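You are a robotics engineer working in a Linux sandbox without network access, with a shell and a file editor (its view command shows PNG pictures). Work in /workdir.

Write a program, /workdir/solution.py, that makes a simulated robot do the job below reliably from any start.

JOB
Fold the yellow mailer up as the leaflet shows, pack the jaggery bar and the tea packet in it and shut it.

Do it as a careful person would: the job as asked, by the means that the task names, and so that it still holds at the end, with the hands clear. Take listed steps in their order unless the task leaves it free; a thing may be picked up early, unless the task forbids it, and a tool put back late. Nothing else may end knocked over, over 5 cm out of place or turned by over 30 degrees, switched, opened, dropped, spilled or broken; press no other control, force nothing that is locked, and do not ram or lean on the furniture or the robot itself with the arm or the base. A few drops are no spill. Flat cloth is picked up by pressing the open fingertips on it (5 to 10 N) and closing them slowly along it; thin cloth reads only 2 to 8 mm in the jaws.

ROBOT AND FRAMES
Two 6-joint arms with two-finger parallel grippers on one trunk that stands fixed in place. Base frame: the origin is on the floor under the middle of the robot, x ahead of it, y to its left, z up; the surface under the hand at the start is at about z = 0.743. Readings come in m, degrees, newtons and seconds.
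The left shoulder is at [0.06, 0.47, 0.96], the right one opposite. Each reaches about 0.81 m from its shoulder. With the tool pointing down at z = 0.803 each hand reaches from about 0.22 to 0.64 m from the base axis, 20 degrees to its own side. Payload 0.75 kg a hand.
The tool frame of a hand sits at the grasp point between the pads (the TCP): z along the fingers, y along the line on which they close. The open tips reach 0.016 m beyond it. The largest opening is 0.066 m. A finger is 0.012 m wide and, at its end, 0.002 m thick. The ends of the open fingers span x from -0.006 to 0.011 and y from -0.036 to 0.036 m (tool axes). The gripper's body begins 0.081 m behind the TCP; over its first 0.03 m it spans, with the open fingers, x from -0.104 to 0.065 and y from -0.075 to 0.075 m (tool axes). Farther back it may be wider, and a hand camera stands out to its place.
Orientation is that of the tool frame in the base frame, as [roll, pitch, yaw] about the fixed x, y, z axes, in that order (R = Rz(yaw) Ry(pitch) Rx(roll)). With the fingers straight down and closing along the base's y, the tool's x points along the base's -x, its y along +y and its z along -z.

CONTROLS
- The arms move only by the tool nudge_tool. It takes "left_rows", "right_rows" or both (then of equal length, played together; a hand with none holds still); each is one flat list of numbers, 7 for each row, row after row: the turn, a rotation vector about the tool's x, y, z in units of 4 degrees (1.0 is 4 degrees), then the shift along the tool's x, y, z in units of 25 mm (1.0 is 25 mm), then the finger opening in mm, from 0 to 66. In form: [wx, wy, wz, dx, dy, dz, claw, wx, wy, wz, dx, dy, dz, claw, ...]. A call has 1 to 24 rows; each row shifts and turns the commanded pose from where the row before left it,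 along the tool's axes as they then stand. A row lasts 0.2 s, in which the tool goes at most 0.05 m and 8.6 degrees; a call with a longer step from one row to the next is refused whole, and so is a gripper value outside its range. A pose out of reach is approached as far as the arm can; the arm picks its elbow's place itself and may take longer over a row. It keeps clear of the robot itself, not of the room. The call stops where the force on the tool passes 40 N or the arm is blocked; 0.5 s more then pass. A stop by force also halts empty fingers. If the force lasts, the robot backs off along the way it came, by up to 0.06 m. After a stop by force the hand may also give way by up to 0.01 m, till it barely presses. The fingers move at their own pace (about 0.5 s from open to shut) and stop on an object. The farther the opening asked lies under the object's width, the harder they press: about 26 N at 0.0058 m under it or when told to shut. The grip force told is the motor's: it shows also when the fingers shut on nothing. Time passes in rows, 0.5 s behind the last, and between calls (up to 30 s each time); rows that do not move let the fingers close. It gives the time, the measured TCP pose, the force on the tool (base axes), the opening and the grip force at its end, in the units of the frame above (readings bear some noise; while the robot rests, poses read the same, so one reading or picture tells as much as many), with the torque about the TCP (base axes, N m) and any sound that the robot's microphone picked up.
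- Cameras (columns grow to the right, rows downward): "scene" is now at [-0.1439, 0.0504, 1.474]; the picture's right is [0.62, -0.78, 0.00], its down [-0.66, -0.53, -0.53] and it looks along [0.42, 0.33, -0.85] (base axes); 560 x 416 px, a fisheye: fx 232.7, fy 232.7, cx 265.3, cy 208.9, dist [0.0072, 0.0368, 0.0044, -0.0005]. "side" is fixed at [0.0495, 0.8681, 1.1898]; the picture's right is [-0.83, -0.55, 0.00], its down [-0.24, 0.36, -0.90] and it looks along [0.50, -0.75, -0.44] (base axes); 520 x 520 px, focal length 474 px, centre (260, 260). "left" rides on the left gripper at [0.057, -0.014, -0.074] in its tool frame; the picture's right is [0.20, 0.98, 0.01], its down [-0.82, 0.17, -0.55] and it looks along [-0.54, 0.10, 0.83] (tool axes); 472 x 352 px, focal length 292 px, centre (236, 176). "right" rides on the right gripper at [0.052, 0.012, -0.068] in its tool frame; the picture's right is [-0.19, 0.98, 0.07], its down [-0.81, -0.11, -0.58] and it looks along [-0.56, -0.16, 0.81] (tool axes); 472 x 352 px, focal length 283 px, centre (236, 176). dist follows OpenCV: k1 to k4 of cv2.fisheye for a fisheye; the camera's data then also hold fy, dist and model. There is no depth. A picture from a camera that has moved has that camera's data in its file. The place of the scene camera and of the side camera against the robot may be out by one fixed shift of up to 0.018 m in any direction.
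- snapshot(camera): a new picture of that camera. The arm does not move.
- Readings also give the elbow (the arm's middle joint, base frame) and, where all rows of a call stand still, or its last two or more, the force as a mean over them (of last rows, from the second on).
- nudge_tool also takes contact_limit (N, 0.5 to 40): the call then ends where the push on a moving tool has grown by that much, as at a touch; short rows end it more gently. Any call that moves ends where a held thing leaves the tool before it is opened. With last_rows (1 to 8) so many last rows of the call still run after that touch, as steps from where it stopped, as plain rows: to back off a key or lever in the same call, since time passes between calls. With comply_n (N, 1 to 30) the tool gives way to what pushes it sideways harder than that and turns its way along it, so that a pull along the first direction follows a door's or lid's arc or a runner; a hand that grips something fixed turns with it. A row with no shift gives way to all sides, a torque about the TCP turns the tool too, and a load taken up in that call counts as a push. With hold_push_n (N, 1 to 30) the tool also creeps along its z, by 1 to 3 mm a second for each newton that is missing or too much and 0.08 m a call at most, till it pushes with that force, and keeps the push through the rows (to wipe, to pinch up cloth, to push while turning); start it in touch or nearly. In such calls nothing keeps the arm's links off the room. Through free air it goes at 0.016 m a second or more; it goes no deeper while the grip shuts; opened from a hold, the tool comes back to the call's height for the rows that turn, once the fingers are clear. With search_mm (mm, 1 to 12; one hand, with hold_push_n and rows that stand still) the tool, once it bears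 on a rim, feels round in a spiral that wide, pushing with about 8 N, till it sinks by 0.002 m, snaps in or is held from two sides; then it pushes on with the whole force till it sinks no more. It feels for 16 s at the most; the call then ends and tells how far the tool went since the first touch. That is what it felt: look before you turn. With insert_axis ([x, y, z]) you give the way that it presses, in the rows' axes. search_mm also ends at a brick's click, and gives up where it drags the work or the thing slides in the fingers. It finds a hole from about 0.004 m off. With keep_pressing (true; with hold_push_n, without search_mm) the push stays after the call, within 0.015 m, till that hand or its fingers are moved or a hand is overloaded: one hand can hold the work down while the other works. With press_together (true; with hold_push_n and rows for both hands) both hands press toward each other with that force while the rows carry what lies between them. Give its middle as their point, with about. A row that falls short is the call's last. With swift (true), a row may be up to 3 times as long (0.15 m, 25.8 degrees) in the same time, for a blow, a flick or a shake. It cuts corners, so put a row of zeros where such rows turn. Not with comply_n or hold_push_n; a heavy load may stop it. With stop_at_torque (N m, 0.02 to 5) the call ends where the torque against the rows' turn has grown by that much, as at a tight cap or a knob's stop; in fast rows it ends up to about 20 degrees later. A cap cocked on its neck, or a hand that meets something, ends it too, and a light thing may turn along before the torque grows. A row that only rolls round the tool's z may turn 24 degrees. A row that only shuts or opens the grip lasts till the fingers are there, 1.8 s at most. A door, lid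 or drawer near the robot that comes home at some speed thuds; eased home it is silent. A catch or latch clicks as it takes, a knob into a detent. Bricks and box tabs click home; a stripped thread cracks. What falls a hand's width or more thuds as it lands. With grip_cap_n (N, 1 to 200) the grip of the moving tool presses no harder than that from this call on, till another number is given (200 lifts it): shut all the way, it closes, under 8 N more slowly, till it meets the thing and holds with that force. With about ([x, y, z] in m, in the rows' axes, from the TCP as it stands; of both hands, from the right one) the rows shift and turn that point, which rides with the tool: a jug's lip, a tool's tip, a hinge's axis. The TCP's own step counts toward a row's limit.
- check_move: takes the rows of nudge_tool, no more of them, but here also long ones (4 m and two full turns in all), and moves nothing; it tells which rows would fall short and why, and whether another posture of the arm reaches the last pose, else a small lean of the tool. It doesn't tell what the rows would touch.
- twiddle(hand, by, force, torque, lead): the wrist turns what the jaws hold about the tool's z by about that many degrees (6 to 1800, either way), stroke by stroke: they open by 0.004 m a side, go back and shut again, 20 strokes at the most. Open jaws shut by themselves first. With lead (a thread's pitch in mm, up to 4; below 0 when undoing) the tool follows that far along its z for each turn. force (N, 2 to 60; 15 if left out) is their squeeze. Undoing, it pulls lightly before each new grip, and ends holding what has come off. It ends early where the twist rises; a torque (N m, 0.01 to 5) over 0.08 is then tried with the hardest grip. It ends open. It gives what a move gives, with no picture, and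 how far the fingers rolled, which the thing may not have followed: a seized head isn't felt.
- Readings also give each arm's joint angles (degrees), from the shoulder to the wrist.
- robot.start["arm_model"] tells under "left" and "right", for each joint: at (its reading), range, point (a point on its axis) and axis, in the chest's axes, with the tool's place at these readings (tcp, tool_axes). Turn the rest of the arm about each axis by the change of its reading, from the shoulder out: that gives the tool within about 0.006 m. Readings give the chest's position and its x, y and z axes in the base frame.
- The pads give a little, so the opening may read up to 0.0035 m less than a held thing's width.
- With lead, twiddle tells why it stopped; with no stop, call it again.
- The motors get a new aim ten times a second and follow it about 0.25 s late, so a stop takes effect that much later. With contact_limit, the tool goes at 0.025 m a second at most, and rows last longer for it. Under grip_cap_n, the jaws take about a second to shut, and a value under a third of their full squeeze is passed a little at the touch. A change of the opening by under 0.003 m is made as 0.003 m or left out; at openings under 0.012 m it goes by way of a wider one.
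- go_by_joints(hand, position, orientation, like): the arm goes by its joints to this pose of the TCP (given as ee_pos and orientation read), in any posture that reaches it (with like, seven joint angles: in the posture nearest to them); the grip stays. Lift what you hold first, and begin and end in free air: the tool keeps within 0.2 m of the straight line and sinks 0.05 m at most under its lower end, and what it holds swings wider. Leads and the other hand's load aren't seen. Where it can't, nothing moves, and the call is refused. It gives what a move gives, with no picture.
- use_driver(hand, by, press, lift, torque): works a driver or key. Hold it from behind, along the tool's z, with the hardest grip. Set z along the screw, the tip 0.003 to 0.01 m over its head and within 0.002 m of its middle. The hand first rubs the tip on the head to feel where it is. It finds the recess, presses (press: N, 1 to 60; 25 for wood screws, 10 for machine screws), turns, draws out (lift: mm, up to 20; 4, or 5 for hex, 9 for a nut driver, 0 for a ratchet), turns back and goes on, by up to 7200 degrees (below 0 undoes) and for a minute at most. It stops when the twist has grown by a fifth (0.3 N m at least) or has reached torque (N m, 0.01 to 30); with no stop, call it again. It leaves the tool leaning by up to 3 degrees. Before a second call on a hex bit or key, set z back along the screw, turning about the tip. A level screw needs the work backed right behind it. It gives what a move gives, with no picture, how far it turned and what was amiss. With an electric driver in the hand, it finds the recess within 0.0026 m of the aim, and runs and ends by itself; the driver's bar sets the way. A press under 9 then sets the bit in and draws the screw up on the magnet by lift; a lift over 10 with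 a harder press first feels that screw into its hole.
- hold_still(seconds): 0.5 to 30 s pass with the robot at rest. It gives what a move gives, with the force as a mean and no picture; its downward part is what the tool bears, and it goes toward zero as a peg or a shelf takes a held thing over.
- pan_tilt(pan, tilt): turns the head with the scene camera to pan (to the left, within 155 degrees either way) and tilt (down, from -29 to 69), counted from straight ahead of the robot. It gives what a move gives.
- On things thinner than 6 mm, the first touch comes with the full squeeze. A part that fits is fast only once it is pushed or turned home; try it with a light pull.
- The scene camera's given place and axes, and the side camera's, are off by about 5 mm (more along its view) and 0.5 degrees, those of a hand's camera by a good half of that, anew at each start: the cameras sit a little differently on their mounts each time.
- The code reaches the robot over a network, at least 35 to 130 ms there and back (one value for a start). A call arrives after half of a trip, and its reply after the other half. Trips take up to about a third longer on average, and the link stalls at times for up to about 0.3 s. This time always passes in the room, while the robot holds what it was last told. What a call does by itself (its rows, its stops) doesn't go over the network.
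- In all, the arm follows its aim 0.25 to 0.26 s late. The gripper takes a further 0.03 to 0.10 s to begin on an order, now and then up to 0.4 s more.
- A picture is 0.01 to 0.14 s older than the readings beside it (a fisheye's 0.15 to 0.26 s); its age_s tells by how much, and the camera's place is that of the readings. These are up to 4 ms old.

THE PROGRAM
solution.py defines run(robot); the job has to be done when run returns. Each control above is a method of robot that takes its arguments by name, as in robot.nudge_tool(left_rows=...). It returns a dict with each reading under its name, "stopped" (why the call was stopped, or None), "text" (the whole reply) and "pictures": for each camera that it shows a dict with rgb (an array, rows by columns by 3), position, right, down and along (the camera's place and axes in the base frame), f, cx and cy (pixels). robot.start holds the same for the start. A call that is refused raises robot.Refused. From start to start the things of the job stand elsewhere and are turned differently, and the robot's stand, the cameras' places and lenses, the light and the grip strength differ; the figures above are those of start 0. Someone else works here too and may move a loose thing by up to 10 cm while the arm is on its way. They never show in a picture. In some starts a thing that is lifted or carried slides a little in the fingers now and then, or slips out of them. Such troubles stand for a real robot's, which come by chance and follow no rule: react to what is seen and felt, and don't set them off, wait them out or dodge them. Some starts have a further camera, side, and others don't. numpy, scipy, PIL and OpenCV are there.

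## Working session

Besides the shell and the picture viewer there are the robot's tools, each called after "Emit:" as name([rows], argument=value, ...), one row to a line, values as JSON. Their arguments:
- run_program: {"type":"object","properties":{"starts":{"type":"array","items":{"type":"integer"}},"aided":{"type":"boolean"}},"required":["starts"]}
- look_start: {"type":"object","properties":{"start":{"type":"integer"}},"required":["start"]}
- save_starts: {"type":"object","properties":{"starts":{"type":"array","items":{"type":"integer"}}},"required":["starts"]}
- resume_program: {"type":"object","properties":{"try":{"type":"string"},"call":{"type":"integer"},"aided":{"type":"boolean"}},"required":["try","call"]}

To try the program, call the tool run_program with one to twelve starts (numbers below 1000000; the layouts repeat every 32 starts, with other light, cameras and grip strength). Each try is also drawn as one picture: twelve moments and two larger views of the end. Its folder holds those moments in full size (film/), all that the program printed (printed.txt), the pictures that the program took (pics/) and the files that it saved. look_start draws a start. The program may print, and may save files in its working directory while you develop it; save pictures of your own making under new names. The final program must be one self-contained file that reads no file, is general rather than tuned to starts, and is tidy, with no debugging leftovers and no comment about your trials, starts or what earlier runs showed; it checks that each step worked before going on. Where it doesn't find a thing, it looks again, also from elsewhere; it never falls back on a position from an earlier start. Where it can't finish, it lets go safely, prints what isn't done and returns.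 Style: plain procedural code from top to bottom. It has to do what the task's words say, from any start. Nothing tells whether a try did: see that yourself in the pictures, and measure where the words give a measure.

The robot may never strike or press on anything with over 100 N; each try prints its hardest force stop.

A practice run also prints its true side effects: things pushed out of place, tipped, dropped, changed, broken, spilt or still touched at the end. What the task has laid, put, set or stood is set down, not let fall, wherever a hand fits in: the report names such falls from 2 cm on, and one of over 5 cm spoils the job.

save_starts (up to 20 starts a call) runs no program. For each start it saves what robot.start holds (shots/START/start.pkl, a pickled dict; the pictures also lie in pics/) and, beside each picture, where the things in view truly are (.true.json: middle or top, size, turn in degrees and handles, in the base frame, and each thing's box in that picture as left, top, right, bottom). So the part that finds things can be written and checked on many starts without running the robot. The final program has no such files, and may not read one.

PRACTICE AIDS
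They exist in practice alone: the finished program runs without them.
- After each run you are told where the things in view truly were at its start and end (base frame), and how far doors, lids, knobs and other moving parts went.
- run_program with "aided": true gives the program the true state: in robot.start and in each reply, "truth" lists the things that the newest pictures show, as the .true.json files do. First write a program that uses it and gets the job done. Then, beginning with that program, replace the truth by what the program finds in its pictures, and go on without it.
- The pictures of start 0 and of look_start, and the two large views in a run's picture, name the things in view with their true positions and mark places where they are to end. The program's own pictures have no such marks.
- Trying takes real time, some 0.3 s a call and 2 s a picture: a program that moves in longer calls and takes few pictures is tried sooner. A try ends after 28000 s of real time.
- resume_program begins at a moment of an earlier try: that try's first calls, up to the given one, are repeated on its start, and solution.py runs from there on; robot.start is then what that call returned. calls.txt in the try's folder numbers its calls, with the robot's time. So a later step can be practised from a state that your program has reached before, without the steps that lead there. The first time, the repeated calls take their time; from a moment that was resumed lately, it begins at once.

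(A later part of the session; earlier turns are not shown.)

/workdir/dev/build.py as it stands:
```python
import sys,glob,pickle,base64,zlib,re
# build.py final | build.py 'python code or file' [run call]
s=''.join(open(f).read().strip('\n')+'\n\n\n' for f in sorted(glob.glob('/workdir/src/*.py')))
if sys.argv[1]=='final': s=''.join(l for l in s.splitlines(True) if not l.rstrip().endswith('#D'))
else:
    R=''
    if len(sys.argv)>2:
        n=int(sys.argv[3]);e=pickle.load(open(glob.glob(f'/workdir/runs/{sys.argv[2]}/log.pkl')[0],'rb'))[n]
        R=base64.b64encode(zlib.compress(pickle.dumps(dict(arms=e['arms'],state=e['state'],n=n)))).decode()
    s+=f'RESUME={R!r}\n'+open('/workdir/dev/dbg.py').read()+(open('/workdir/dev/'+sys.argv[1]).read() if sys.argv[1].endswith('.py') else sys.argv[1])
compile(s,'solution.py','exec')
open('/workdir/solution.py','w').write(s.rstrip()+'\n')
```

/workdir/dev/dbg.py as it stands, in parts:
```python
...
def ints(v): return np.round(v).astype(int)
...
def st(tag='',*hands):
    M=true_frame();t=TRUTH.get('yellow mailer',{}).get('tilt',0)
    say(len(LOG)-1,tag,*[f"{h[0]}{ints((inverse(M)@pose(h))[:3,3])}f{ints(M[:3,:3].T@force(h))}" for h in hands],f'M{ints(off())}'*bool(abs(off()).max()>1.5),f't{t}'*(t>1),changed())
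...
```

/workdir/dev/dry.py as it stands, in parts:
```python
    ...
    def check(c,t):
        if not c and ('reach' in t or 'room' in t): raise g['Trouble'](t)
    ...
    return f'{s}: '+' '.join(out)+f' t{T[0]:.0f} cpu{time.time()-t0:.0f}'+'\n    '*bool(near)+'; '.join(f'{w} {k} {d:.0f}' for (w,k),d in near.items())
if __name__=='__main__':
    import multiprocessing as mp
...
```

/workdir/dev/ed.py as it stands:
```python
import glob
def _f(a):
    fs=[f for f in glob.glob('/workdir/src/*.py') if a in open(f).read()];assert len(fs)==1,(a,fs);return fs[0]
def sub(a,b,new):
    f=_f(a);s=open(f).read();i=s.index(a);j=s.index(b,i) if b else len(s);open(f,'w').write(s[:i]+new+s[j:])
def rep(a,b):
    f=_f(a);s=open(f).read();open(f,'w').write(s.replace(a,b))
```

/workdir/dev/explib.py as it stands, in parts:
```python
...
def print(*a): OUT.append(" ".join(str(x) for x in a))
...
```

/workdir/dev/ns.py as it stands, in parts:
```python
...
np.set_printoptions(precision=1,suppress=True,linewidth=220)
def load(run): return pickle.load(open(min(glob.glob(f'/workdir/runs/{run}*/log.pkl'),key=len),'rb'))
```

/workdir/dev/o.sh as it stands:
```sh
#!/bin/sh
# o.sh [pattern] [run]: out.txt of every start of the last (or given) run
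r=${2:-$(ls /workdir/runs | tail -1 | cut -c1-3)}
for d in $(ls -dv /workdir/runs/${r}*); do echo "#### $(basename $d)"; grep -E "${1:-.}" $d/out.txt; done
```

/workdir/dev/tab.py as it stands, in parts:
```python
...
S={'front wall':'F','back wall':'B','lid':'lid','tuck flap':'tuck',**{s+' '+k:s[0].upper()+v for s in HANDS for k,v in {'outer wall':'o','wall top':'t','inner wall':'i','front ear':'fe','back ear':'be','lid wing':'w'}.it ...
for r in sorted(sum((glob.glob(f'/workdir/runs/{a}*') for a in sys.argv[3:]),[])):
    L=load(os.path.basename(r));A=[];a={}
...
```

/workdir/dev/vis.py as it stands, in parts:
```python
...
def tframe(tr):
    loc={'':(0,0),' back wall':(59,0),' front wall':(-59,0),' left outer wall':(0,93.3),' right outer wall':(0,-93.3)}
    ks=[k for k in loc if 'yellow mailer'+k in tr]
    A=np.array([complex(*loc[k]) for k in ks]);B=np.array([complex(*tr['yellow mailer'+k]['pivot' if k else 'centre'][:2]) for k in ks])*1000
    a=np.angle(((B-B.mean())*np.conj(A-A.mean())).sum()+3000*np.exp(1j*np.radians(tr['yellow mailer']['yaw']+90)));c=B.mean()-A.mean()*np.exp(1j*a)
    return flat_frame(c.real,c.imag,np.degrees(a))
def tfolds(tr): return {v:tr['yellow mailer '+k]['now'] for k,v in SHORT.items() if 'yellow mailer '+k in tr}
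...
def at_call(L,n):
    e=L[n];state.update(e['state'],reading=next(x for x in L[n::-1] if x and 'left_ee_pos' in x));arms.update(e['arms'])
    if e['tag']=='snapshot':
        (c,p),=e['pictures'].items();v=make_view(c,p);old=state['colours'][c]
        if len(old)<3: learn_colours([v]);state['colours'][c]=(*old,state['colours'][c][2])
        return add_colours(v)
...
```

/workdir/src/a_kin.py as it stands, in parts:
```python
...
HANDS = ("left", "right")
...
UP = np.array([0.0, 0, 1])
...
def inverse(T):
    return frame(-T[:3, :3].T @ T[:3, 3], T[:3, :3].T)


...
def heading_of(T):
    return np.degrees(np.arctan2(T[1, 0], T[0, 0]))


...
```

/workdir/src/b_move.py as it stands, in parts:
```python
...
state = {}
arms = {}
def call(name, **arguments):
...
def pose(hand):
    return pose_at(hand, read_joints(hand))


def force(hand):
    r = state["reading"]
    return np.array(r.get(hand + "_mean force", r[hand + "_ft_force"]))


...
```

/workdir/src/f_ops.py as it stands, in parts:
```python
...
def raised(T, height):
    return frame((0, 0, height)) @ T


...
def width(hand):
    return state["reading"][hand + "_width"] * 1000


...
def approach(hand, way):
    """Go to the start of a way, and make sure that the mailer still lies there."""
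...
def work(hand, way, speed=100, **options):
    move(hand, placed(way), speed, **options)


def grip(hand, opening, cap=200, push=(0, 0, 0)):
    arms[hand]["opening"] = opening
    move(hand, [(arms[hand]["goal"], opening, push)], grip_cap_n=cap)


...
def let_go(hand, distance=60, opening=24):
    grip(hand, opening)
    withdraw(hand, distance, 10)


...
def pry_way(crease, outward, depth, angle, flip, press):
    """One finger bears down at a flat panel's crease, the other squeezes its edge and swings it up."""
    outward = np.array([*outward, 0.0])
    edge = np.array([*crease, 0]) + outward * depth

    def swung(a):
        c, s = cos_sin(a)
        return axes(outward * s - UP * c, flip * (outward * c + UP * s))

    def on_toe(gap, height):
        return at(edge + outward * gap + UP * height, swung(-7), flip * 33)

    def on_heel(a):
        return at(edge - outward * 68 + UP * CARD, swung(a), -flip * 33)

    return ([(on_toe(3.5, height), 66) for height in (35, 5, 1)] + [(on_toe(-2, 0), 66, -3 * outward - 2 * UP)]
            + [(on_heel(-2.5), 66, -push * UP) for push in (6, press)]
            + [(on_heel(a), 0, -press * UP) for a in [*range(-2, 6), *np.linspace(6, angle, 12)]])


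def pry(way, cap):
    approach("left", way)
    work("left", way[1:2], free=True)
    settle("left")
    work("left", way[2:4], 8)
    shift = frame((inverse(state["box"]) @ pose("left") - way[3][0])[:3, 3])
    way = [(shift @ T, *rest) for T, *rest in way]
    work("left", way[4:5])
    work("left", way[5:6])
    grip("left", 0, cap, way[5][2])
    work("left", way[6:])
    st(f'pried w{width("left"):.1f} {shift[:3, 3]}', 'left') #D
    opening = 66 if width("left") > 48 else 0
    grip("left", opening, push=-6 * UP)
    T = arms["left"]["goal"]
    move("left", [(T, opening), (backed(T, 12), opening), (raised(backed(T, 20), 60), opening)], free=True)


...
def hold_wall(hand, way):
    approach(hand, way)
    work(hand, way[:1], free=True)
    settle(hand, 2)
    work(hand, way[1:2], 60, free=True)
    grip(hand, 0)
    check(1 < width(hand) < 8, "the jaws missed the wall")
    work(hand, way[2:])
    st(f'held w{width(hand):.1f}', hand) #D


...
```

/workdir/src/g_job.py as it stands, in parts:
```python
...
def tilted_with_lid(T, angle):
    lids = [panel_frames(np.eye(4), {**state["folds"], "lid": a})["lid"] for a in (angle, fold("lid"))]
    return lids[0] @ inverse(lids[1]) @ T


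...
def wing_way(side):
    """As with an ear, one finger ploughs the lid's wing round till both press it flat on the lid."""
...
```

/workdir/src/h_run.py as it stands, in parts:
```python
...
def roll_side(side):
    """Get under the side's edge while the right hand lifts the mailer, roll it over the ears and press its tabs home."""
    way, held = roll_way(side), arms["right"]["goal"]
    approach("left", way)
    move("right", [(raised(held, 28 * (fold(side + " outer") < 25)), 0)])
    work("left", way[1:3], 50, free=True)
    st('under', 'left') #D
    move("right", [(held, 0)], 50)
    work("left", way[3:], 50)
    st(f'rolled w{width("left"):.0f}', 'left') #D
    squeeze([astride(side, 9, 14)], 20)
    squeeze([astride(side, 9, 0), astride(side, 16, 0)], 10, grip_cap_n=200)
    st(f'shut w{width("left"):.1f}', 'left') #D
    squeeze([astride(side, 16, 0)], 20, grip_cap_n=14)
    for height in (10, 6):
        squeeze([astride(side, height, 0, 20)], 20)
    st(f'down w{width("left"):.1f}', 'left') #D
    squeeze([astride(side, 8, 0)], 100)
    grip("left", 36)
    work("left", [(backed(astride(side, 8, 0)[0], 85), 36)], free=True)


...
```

```bash
cd /workdir; c() { sed -E 's/ (raise|close|fold)_[a-z_]+:[0-9]+//; s/[LR][fb]e=-?[0-9]+ ?//g' | cut -c1-125; }; echo '## 158'; sed -n '/step 5/,$p' runs/064_start158/out.txt | tail -n +7 | head -22 | c; echo '## 146'; sed -n '/step 2/,/step 3/p' runs/064_start146/out.txt | grep -E 'pried|under|pinched' | c; echo '## 148'; sed -n '/step 1/,/!!/p' runs/064_start148/out.txt | grep -E 'pried|under|forked' | head -3 | c; grep -B5 'tabs do' runs/064_start148/out.txt | c;  echo '## 154'; grep -B6 'tabs do' runs/064_start154/out.txt | c; echo '## 150'; grep -B4 'missed' runs/064_start150/out.txt | c; echo '## 157'; grep -B3 'reach'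 runs/064_start157/out.txt | c
```

```text
## 158
346 look 0.9 lid:-1
351 ploughed l[47 56 121]f[-5 2 2] M[2 -2 -1] lid=-2 tuck=63 Lw=132
353 flap shut w6.5 l[57 55 120]f[-3 2 2] M[2 -2 -1] lid=-0 Lw=172
361 look 0.8 lid=-21
363 ploughed r[105 -82 112]f[0 -25 3] M[-3 22 -5] t3 Rw=37
365 flap shut w0.0 r[102 -54 115]f[2 -4 -3] M[-6 7 -5] t2 Rw=25
!! 365 a flap did not fold fold_flap:1626
== 370 step 5 t 707 lid=-16 Lw=104 Rw=15
373 look 0.8 lid:-15 tuck:57
place [380 150] -5 room 8
379 held w1.9 l[-59 27 37]f[1 -1 2] M[9 -16 14]
392 held w1.9 r[-59 -9 37]f[-3 -6 3]
397 ploughed l[65 57 119]f[-5 1 2] M[1 -2 0] Lw=138
399 flap shut w6.5 l[72 55 117]f[2 0 0] M[2 -2 0] Lw=172
407 look 0.6 M[-11 -3 -3]
!! 407 the mailer has been moved fold_flap:1619 approach:1090
== 412 step 5 t 795 lid=-20 Lw=104
415 look 0.8 lid:-17 tuck:58
place [380 150] -5 room 8
422 held w1.9 l[-60 29 36]f[1 -1 3] M[-15 21 -4]
435 held w1.9 r[-59 -10 36]f[-3 -6 2] M[2 0 0]
440 ploughed l[67 57 118]f[-5 1 1] M[1 -2 -1] Lw=135
## 146
180 pried w0.0 [5.3 -1.8 3.6] l[-103 4 3]f[-6 3 2] M[28 -1 -1] B=87
195 under l[-110 -72 14]f[-13 8 10] r[-5 -127 10]f[4 3 18]
198 pinched w0.0 l[-81 -72 29]f[0 -1 3]
226 pried w0.0 [3.9 -0.9 3.2] l[-105 3 3]f[-5 4 4] M[30 0 -1] B=87
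246 under l[-103 -72 16]f[-2 3 3] r[-2 -127 10]f[1 1 18] M[-2 -1 0]
249 pinched w0.0 l[-78 -70 29]f[1 0 2] M[-2 -1 0]
275 pried w60.7 [2.9 -0.7 0.1] l[-79 3 15]f[-11 7 25] M[7 -2 0] F=28 B=90
287 under l[-105 -74 14]f[-3 3 1] r[-3 -106 10]f[4 3 19]
290 pinched w1.8 l[-82 -73 29]f[-2 0 1] F=48
## 148
120 pried w0.0 [1.2 -5.3 3.6] l[179 132 4]f[-8 7 5] M[-8 -27 -2]
138 under l[175 123 25]f[-5 4 3] r[-14 -56 10]f[0 0 23] M[8 -6 -6]
139 forked l[49 88 134]f[5 0 -3] M[9 -6 -6]
365 under l[-2 -223 4]f[-3 -1 -4] M[2 5 1] t2
368 rolled w36 l[4 -91 12]f[-1 2 2] M[-2 4 1] Ro=4 Rt=21 
370 shut w2.3 l[5 -93 10]f[1 -1 -4] M[-1 3 1] 
373 down w2.7 l[4 -92 6]f[7 -4 23] M[-2 3 0] 
382 look 0.8 right outer:5 right top:9 right inner:8
!! 382 the right side's tabs do not hold close_side:1686
## 154
224 under l[-2 224 5]f[4 4 -3] M[2 -3 0] t12 F=78 B=87
227 rolled w36 l[-5 86 15]f[1 -4 6] M[5 -2 -1] F=90 Lo=89 Lt=96 Li=66 
gave way
230 shut w8.1 l[-5 90 10]f[4 -4 -8] M[4 0 -1] Lt=69 Li=111
233 down w8.7 l[-5 90 7]f[-6 1 25] M[2 1 1] Lt=72 Li=108
241 look 0.8 left outer:51 left top:36 left inner:65 F=51 B=85 Lo=51 Lt=45 Li=62 
!! 241 the left side's tabs do not hold close_side:1686
## 150
== 190 step 3 t 353 F=50 B=87
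193 look 0.7 M[3 1 0] back:84
place [415 165] 0 room 8
195 look 0.7 M[3 1 0]
!! 198 the jaws missed the wall carry:1273 hold_wall:1257 F=56
## 157
place [425. 15.] 184 room 7
tight -33
289 held w1.7 l[-60 -24 39]f[3 -6 2] M[-10 -143 -176] F=89
!! 290 a pose is out of the left arm's reach make_room:1285 let_go:1121 withdraw:1116 move_together:322 line_steps:301 F=83 B
```

```bash
cd /workdir/dev; cat > tr.py <<'E'
# tr.py run_start first last [folds]: poses (believed box frame), forces and true box offset per call
from vis import *
import pickle,sys
def trace(d,a,b,names=(),hands=HANDS):
    L=pickle.load(open('/workdir/runs/'+d.replace('_','_start')+'/log.pkl','rb'));print('#',d)
    for i in range(a,b+1):
        e=L[i]
        if e['tag']=='snapshot': continue
        at_call(L,i);B=inverse(state['box']);t={x['name']:x for x in e.get('truth',[])};I=lambda v:' '.join(str(int(round(x))) for x in v)
        o=''
        if 'yellow mailer' in t: D=B@state['gauge']@tframe(t);m=t['yellow mailer'];o=f"M[{I([*D[:2,3],heading_of(D)])}] z{m['centre'][2]*1000:.0f} t{m.get('tilt',0)}"
        print(i,*[f"{h[0]}[{I((B@pose(h))[:3,3])}] g[{I((B@arms[h]['goal'])[:3,3])}] f[{I(B[:3,:3]@force(h))}] w{width(h):.1f}" for h in hands],o,*[f'{v:.0f}' for k,v in tfolds(t).items() if k in names],'click'*('click' in e['text']))
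if __name__=='__main__': trace(sys.argv[1],int(sys.argv[2]),int(sys.argv[3]),sys.argv[4:])
E
python3 - <<'E'
from tr import *
trace('064_146',171,178,(),['left']);trace('064_148',112,117,(),['left']);trace('064_158',399,406,('lid',));trace('064_148',364,366,('front',),['right']);trace('064_150',196,198,('front',),['left'])
E
```

```text
# 064_146
171 l[-86 3 8] g[-86 3 9] f[1 0 2] w65.6 M[-1 -1 0] z732 t0 
172 l[-86 2 7] g[-86 3 9] f[4 -3 -3] w65.6 M[-1 -1 0] z732 t0 
173 l[-88 4 7] g[-86 3 9] f[1 -2 -3] w65.6 M[-1 -1 0] z732 t0 
174 l[-85 3 9] g[-86 3 9] f[0 0 -3] w65.6 M[-1 -1 0] z732 t0 
175 l[-85 4 10] g[-86 3 9] f[3 -4 -3] w65.6 M[-1 -1 0] z732 t0 
176 l[-75 1 8] g[-80 3 4] f[-2 1 2] w65.6 M[-1 -1 0] z732 t0 
177 l[-76 3 4] g[-75 1 5] f[-2 3 2] w65.6 M[-1 0 -1] z732 t0 
178 l[-76 4 4] g[-75 1 5] f[2 -1 14] w64.9 M[-1 0 -1] z732 t0 
# 064_148
112 l[179 111 9] g[179 109 9] f[-6 3 2] w65.4 M[0 0 0] z747 t0 
113 l[180 110 9] g[179 109 9] f[-4 1 2] w65.4 M[0 0 0] z747 t0 
114 l[178 109 6] g[179 109 9] f[5 -2 -2] w65.4 M[0 0 0] z747 t0 
115 l[177 110 6] g[179 109 9] f[0 0 -3] w65.4 M[0 0 0] z747 t0 
116 l[180 99 8] g[179 104 4] f[-5 4 4] w65.7 M[-1 -2 0] z747 t0 
117 l[180 98 5] g[180 98 5] f[-5 3 4] w65.4 M[-1 -2 0] z747 t0 
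# 064_158
399 l[74 53 117] g[73 52 118] f[2 0 0] w6.5 r[-57 -12 38] g[-58 -13 35] f[-3 -7 3] w1.9 M[2 -2 0] z743 t0 -16 
400 l[101 54 103] g[100 52 101] f[-6 3 5] w6.5 r[-57 -12 37] g[-58 -13 35] f[-1 -8 3] w1.9 M[2 -2 0] z743 t0 -45 
401 l[102 54 103] g[100 52 101] f[-6 1 4] w6.5 r[-57 -12 38] g[-58 -13 35] f[-3 -7 3] w1.9 M[2 -2 0] z743 t0 -45 
402 l[82 53 115] g[80 52 115] f[5 2 -4] w6.5 r[-57 -12 38] g[-58 -13 35] f[-3 -7 5] w1.9 M[3 -2 0] z744 t0 -22 
403 l[82 51 116] g[80 52 115] f[4 1 -2] w5.7 r[-58 -11 37] g[-58 -13 35] f[1 2 2] w24.0 M[10 -11 5] z744 t0 -21 
404 l[80 49 116] g[80 52 115] f[3 0 -1] w5.4 r[-58 -84 124] g[-57 -86 127] f[3 5 -3] w24.0 M[7 -31 11] z757 t8 -16 
405 l[80 49 116] g[80 52 115] f[3 0 -1] w5.4 r[107 -150 239] g[108 -151 242] f[-1 0 -3] w65.9 M[8 -31 11] z757 t8 -16 
406 l[80 49 116] g[80 52 115] f[4 -1 -2] w5.4 r[128 -163 114] g[129 -164 112] f[1 0 2] w65.9 M[9 -31 11] z757 t8 -16 
# 064_148
364 r[-57 14 59] g[-58 14 63] f[-4 -4 -4] w1.9 M[1 3 1] z767 t2 90 
365 r[-56 14 58] g[-58 14 63] f[-3 -3 -3] w1.9 M[2 5 1] z766 t2 89 
366 r[-60 15 39] g[-58 14 35] f[3 6 4] w1.9 M[0 4 1] z748 t1 90 
# 064_150
196 l[-93 41 82] g[-92 41 83] f[-2 2 0] w55.9 M[3 1 0] z751 t0 50 
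197 l[-81 40 31] g[-81 41 30] f[-3 3 1] w55.9 M[3 1 0] z751 t0 50 
198 l[-76 39 33] g[-81 41 30] f[5 -2 12] w8.7 M[7 1 -1] z752 t0 56 
```

```bash
cd /workdir/dev; python3 - <<'E'
from ed import *
rep('''    return ([(on_toe(3.5, height), 66) for height in (35, 5, 1)] + [(on_toe(-2, 0), 66, -3 * outward - 2 * UP)]
''','''    return ([(on_toe(4, height), 66) for height in (35, 5)]
            + [(on_toe(4, 0), 66, -3.5 * UP), (on_toe(-2, 0), 66, -3 * outward - 2 * UP)]
''')
rep('''    work("left", way[2:4], 8)
''','''    work("left", way[2:3], 8)
    st('toe', 'left') #D
    work("left", way[3:4], 8)
''')
rep('''    grip("left", 0, cap, way[5][2])
''','''    grip("left", 0, cap, way[5][2])
    check(width("left") > 10, "the finger slid over the card's edge")
''')
rep('check(1 < width(hand) < 8, "the jaws missed the wall")','check(1 < width(hand) < 14, "the jaws missed the wall")')
rep('raised(held, 28 * (','raised(held, 32 * (')
E
cat > e1.py <<'E'
def first():
    wing = wing_way("left")
    work("left", [(tilted_with_lid(wing[-1][0], a), 0) for a in range(-5, -51, -9)])
    call("hold_still", seconds=4)
    work("left", [(tilted_with_lid(wing[-1][0], a), 0) for a in (-45, -35, -24)])
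    state["folds"].update({"left wing": 172, "lid": -24})
    let_go("right", 110)
    way=wing_way("right")
    approach("right", way)
    work("right", way[1:2], free=True)
    st('in','left','right')
    for k in range(2,len(way)-1):
        work("right", way[k:k+1], 50)
        st(f'{k} {ints(way[k][0][:3,3])} w{width("left"):.1f}','left','right')
    raise SystemExit
E
cd ..; python3 dev/build.py e1.py 064_start158 353
```

```text
(no output)
```

Emit:
resume_program(try="064_start158", call=353, aided=true)

```text
start 158: the program ran to its end; ended at 705 s after 20 calls; force stops 0; side effects: tea mailer lid is still touched; tea mailer right dust is still touched; tea mailer left dust is still touched; picture: runs/065_start158/film.png
truly, at the start (base frame, m): yellow mailer middle [0.314, 0.167, 0.743], turned -109.0 degrees; jaggery bar middle [0.4, -0.121, 0.756], turned 24.0 degrees; yellow mailer inside top [0.318, 0.166, 0.745], turned -109.0 degrees; tea packet middle [0.431, -0.224, 0.756], turned 4.0 degrees; yellow mailer back wall middle [0.401, 0.138, 0.743], turned to -0.0 degrees (shut 90.0, open 0.0); yellow mailer right outer wall middle [0.274, 0.048, 0.743], turned to -0.0 degrees (shut 90.0, open 0.0); yellow mailer front wall middle [0.228, 0.197, 0.743], turned to 0.0 degrees (shut 90.0, open 0.0); yellow mailer right back ear middle [0.362, 0.028, 0.743], turned to 0.0 degrees (shut 90.0, open 0.0); yellow mailer right wall top middle [0.262, 0.014, 0.743], turned to 0.0 degrees (shut 90.0, open 0.0); yellow mailer right front ear middle [0.192, 0.086, 0.743], turned to -0.0 degrees (shut 90.0, open 0.0); yellow mailer left outer wall middle [0.355, 0.287, 0.743], turned to -0.0 degrees (shut 90.0, open 0.0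); yellow mailer left back ear middle [0.437, 0.249, 0.743], turned to 0.0 degrees (shut 90.0, open 0.0); yellow mailer lid middle [0.486, 0.109, 0.743], turned to -0.0 degrees (shut 90.0, open 0.0); yellow mailer right inner wall middle [0.251, -0.019, 0.743], turned to 0.0 degrees (shut 90.0, open 0.0); yellow mailer left front ear middle [0.266, 0.307, 0.743], turned to -0.0 degrees (shut 90.0, open 0.0); yellow mailer right lid wing middle [0.453, 0.008, 0.743], turned to 0.0 degrees (shut 90.0, open 0.0)
truly, at the end (base frame, m): yellow mailer middle [0.374, 0.145, 0.749], turned -93.0 degrees; jaggery bar middle [0.4, -0.121, 0.756], turned 24.0 degrees; yellow mailer inside top [0.378, 0.144, 0.75], turned -93.0 degrees; tea packet middle [0.431, -0.224, 0.756], turned 4.0 degrees; yellow mailer right lid wing middle [0.443, 0.075, 0.868], turned to 138.0 degrees (shut 90.0, open 0.0); yellow mailer left lid wing middle [0.462, 0.196, 0.864], turned to 172.0 degrees (shut 90.0, open 0.0); yellow mailer lid middle [0.462, 0.138, 0.862], turned to -19.2 degrees (shut 90.0, open 0.0); yellow mailer right wall top middle [0.373, 0.054, 0.813], turned to 80.5 degrees (shut 90.0, open 0.0); yellow mailer left wall top middle [0.384, 0.234, 0.815], turned to 79.8 degrees (shut 90.0, open 0.0); yellow mailer tuck flap middle [0.467, 0.137, 0.937], turned to 62.9 degrees (shut 90.0, open 0.0); yellow mailer right back ear middle [0.404, 0.052, 0.777], turned to 89.5 degrees (shut 90.0, open 0.0); yellow mailer left back ear middle [0.415, 0.232, 0.779], turned to 89.5 degrees (shut 90.0, open 0.0); yellow mailer right inner wall middle [0.371, 0.058, 0.782], turned to 98.8 degrees (shut 90.0, open 0.0); yellow mailer back wall middle [0.436, 0.141, 0.777], turned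 to 89.1 degrees (shut 90.0, open 0.0); yellow mailer right outer wall middle [0.371, 0.051, 0.78], turned to 89.6 degrees (shut 90.0, open 0.0); yellow mailer left inner wall middle [0.382, 0.23, 0.784], turned to 99.4 degrees (shut 90.0, open 0.0)
truly, parts that move: yellow mailer back wall turns from 90 (shut) to 0 (open) degrees: -0 at the start, -0 to 151.7 on the way, 89.1 at the end; yellow mailer right outer wall turns from 90 (shut) to 0 (open) degrees: -0 at the start, -0 to 90.4 on the way, 89.6 at the end; yellow mailer front wall turns from 90 (shut) to 0 (open) degrees: 0 at the start, 0 to 102 on the way, 90.6 at the end; yellow mailer right back ear turns from 90 (shut) to 0 (open) degrees: 0 at the start, -43.3 to 172 on the way, 89.5 at the end; yellow mailer right wall top turns from 90 (shut) to 0 (open) degrees: 0 at the start, -0.4 to 98.1 on the way, 80.5 at the end; yellow mailer right front ear turns from 90 (shut) to 0 (open) degrees: -0 at the start, -0 to 172 on the way, 89.5 at the end; yellow mailer left outer wall turns from 90 (shut) to 0 (open) degrees: -0 at the start, -0.2 to 90.4 on the way, 89.7 at the end; yellow mailer left back ear turns from 90 (shut) to 0 (open) degrees: 0 at the start, -38.7 to 172 on the way, 89.5 at the end
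```

```bash
cd /workdir; dev/o.sh
```

```text
#### 065_start158
363 look 0.9 B=89 lid=-21 tuck=63 Lo=90 Lt=80 Li=99 Rt=80 Lfe=90 Lbe=90 Rbe=90 Lw=172
364 in l[80 55 117]f[6 0 -3] r[130 -125 96]f[-4 -4 2] M[-2 -1 0] t2
365 2 [114 -127 102] w6.5 l[79 56 117]f[6 -1 -4] r[122 -126 96]f[6 5 -4] M[-3 0 -2] Rw=2
366 3 [101 -128 108] w7.3 l[81 59 117]f[5 2 -2] r[117 -119 103]f[5 4 -5] M[-9 2 -6] t3 Ro=90 Rw=6
367 4 [87 -122 114] w8.1 l[83 61 117]f[5 1 -2] r[118 -109 110]f[5 3 -4] M[-14 6 -9] t4 Rw=12
368 5 [76 -111 119] w8.4 l[82 62 117]f[4 2 -3] r[107 -100 116]f[4 3 -4] M[-14 7 -10] t4 Rw=26
369 6 [68 -97 122] w8.6 l[81 63 117]f[3 3 -2] r[107 -92 118]f[1 -9 0] M[-15 10 -11] t4
370 7 [66 -82 123] w8.6 l[81 62 117]f[0 6 -2] r[104 -83 120]f[0 -12 1] M[-14 13 -11] t4 Ri=99 Rw=62
371 8 [69 -71 122] w5.7 l[82 55 117]f[4 2 -2] r[73 -74 122]f[-4 -7 2] M[-4 1 1] t3 Rw=110
372 9 [72 -63 120] w5.4 l[84 55 117]f[4 1 -2] r[75 -64 120]f[-6 -7 2] M[-4 -1 2] t4 Rw=126
373 10 [74 -54 119] w5.4 l[83 55 117]f[3 3 -3] r[73 -54 120]f[-5 -6 3] M[-3 -2 3] t4 Rw=138
end 5 t 705
```

```bash
cd /workdir && wc -l src/*.py && ls dev bak
```

```text
  169 src/a_kin.py
  168 src/b_move.py
   77 src/c_model.py
  210 src/d_plan.py
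  409 src/e_see.py
  260 src/f_ops.py
  210 src/g_job.py
  442 src/h_run.py
 1945 total
bak:
src_062
src_063
src_064
src_v2
src_v3

dev:
b.sh
build.py
cal.pkl
cal1.py
cal2.py
cal3.py
cal4.py
cal_s1.pkl
calib.pkl
col.py
d.sh
dbg.py
dry.py
e1.py
e2.py
e3.py
e3_053.py
e4.py
ed.py
evl.py
evp.py
explib.py
fing.py
flat.py
flat2.py
geo.py
harvest.py
kin.py
last.sh
lay.py
m.png
m.py
m2.png
m3.png
maps.pkl
mkmaps.py
mont.py
ns.py
o.sh
ov.py
rect.py
s2.py
s3.py
s4.py
servo.py
shape.py
t1.py
t2.py
t3.py
t4.py
t5.py
t6.py
tab.py
top.py
tr.py
util.py
vis.py
why.py
x.py
```

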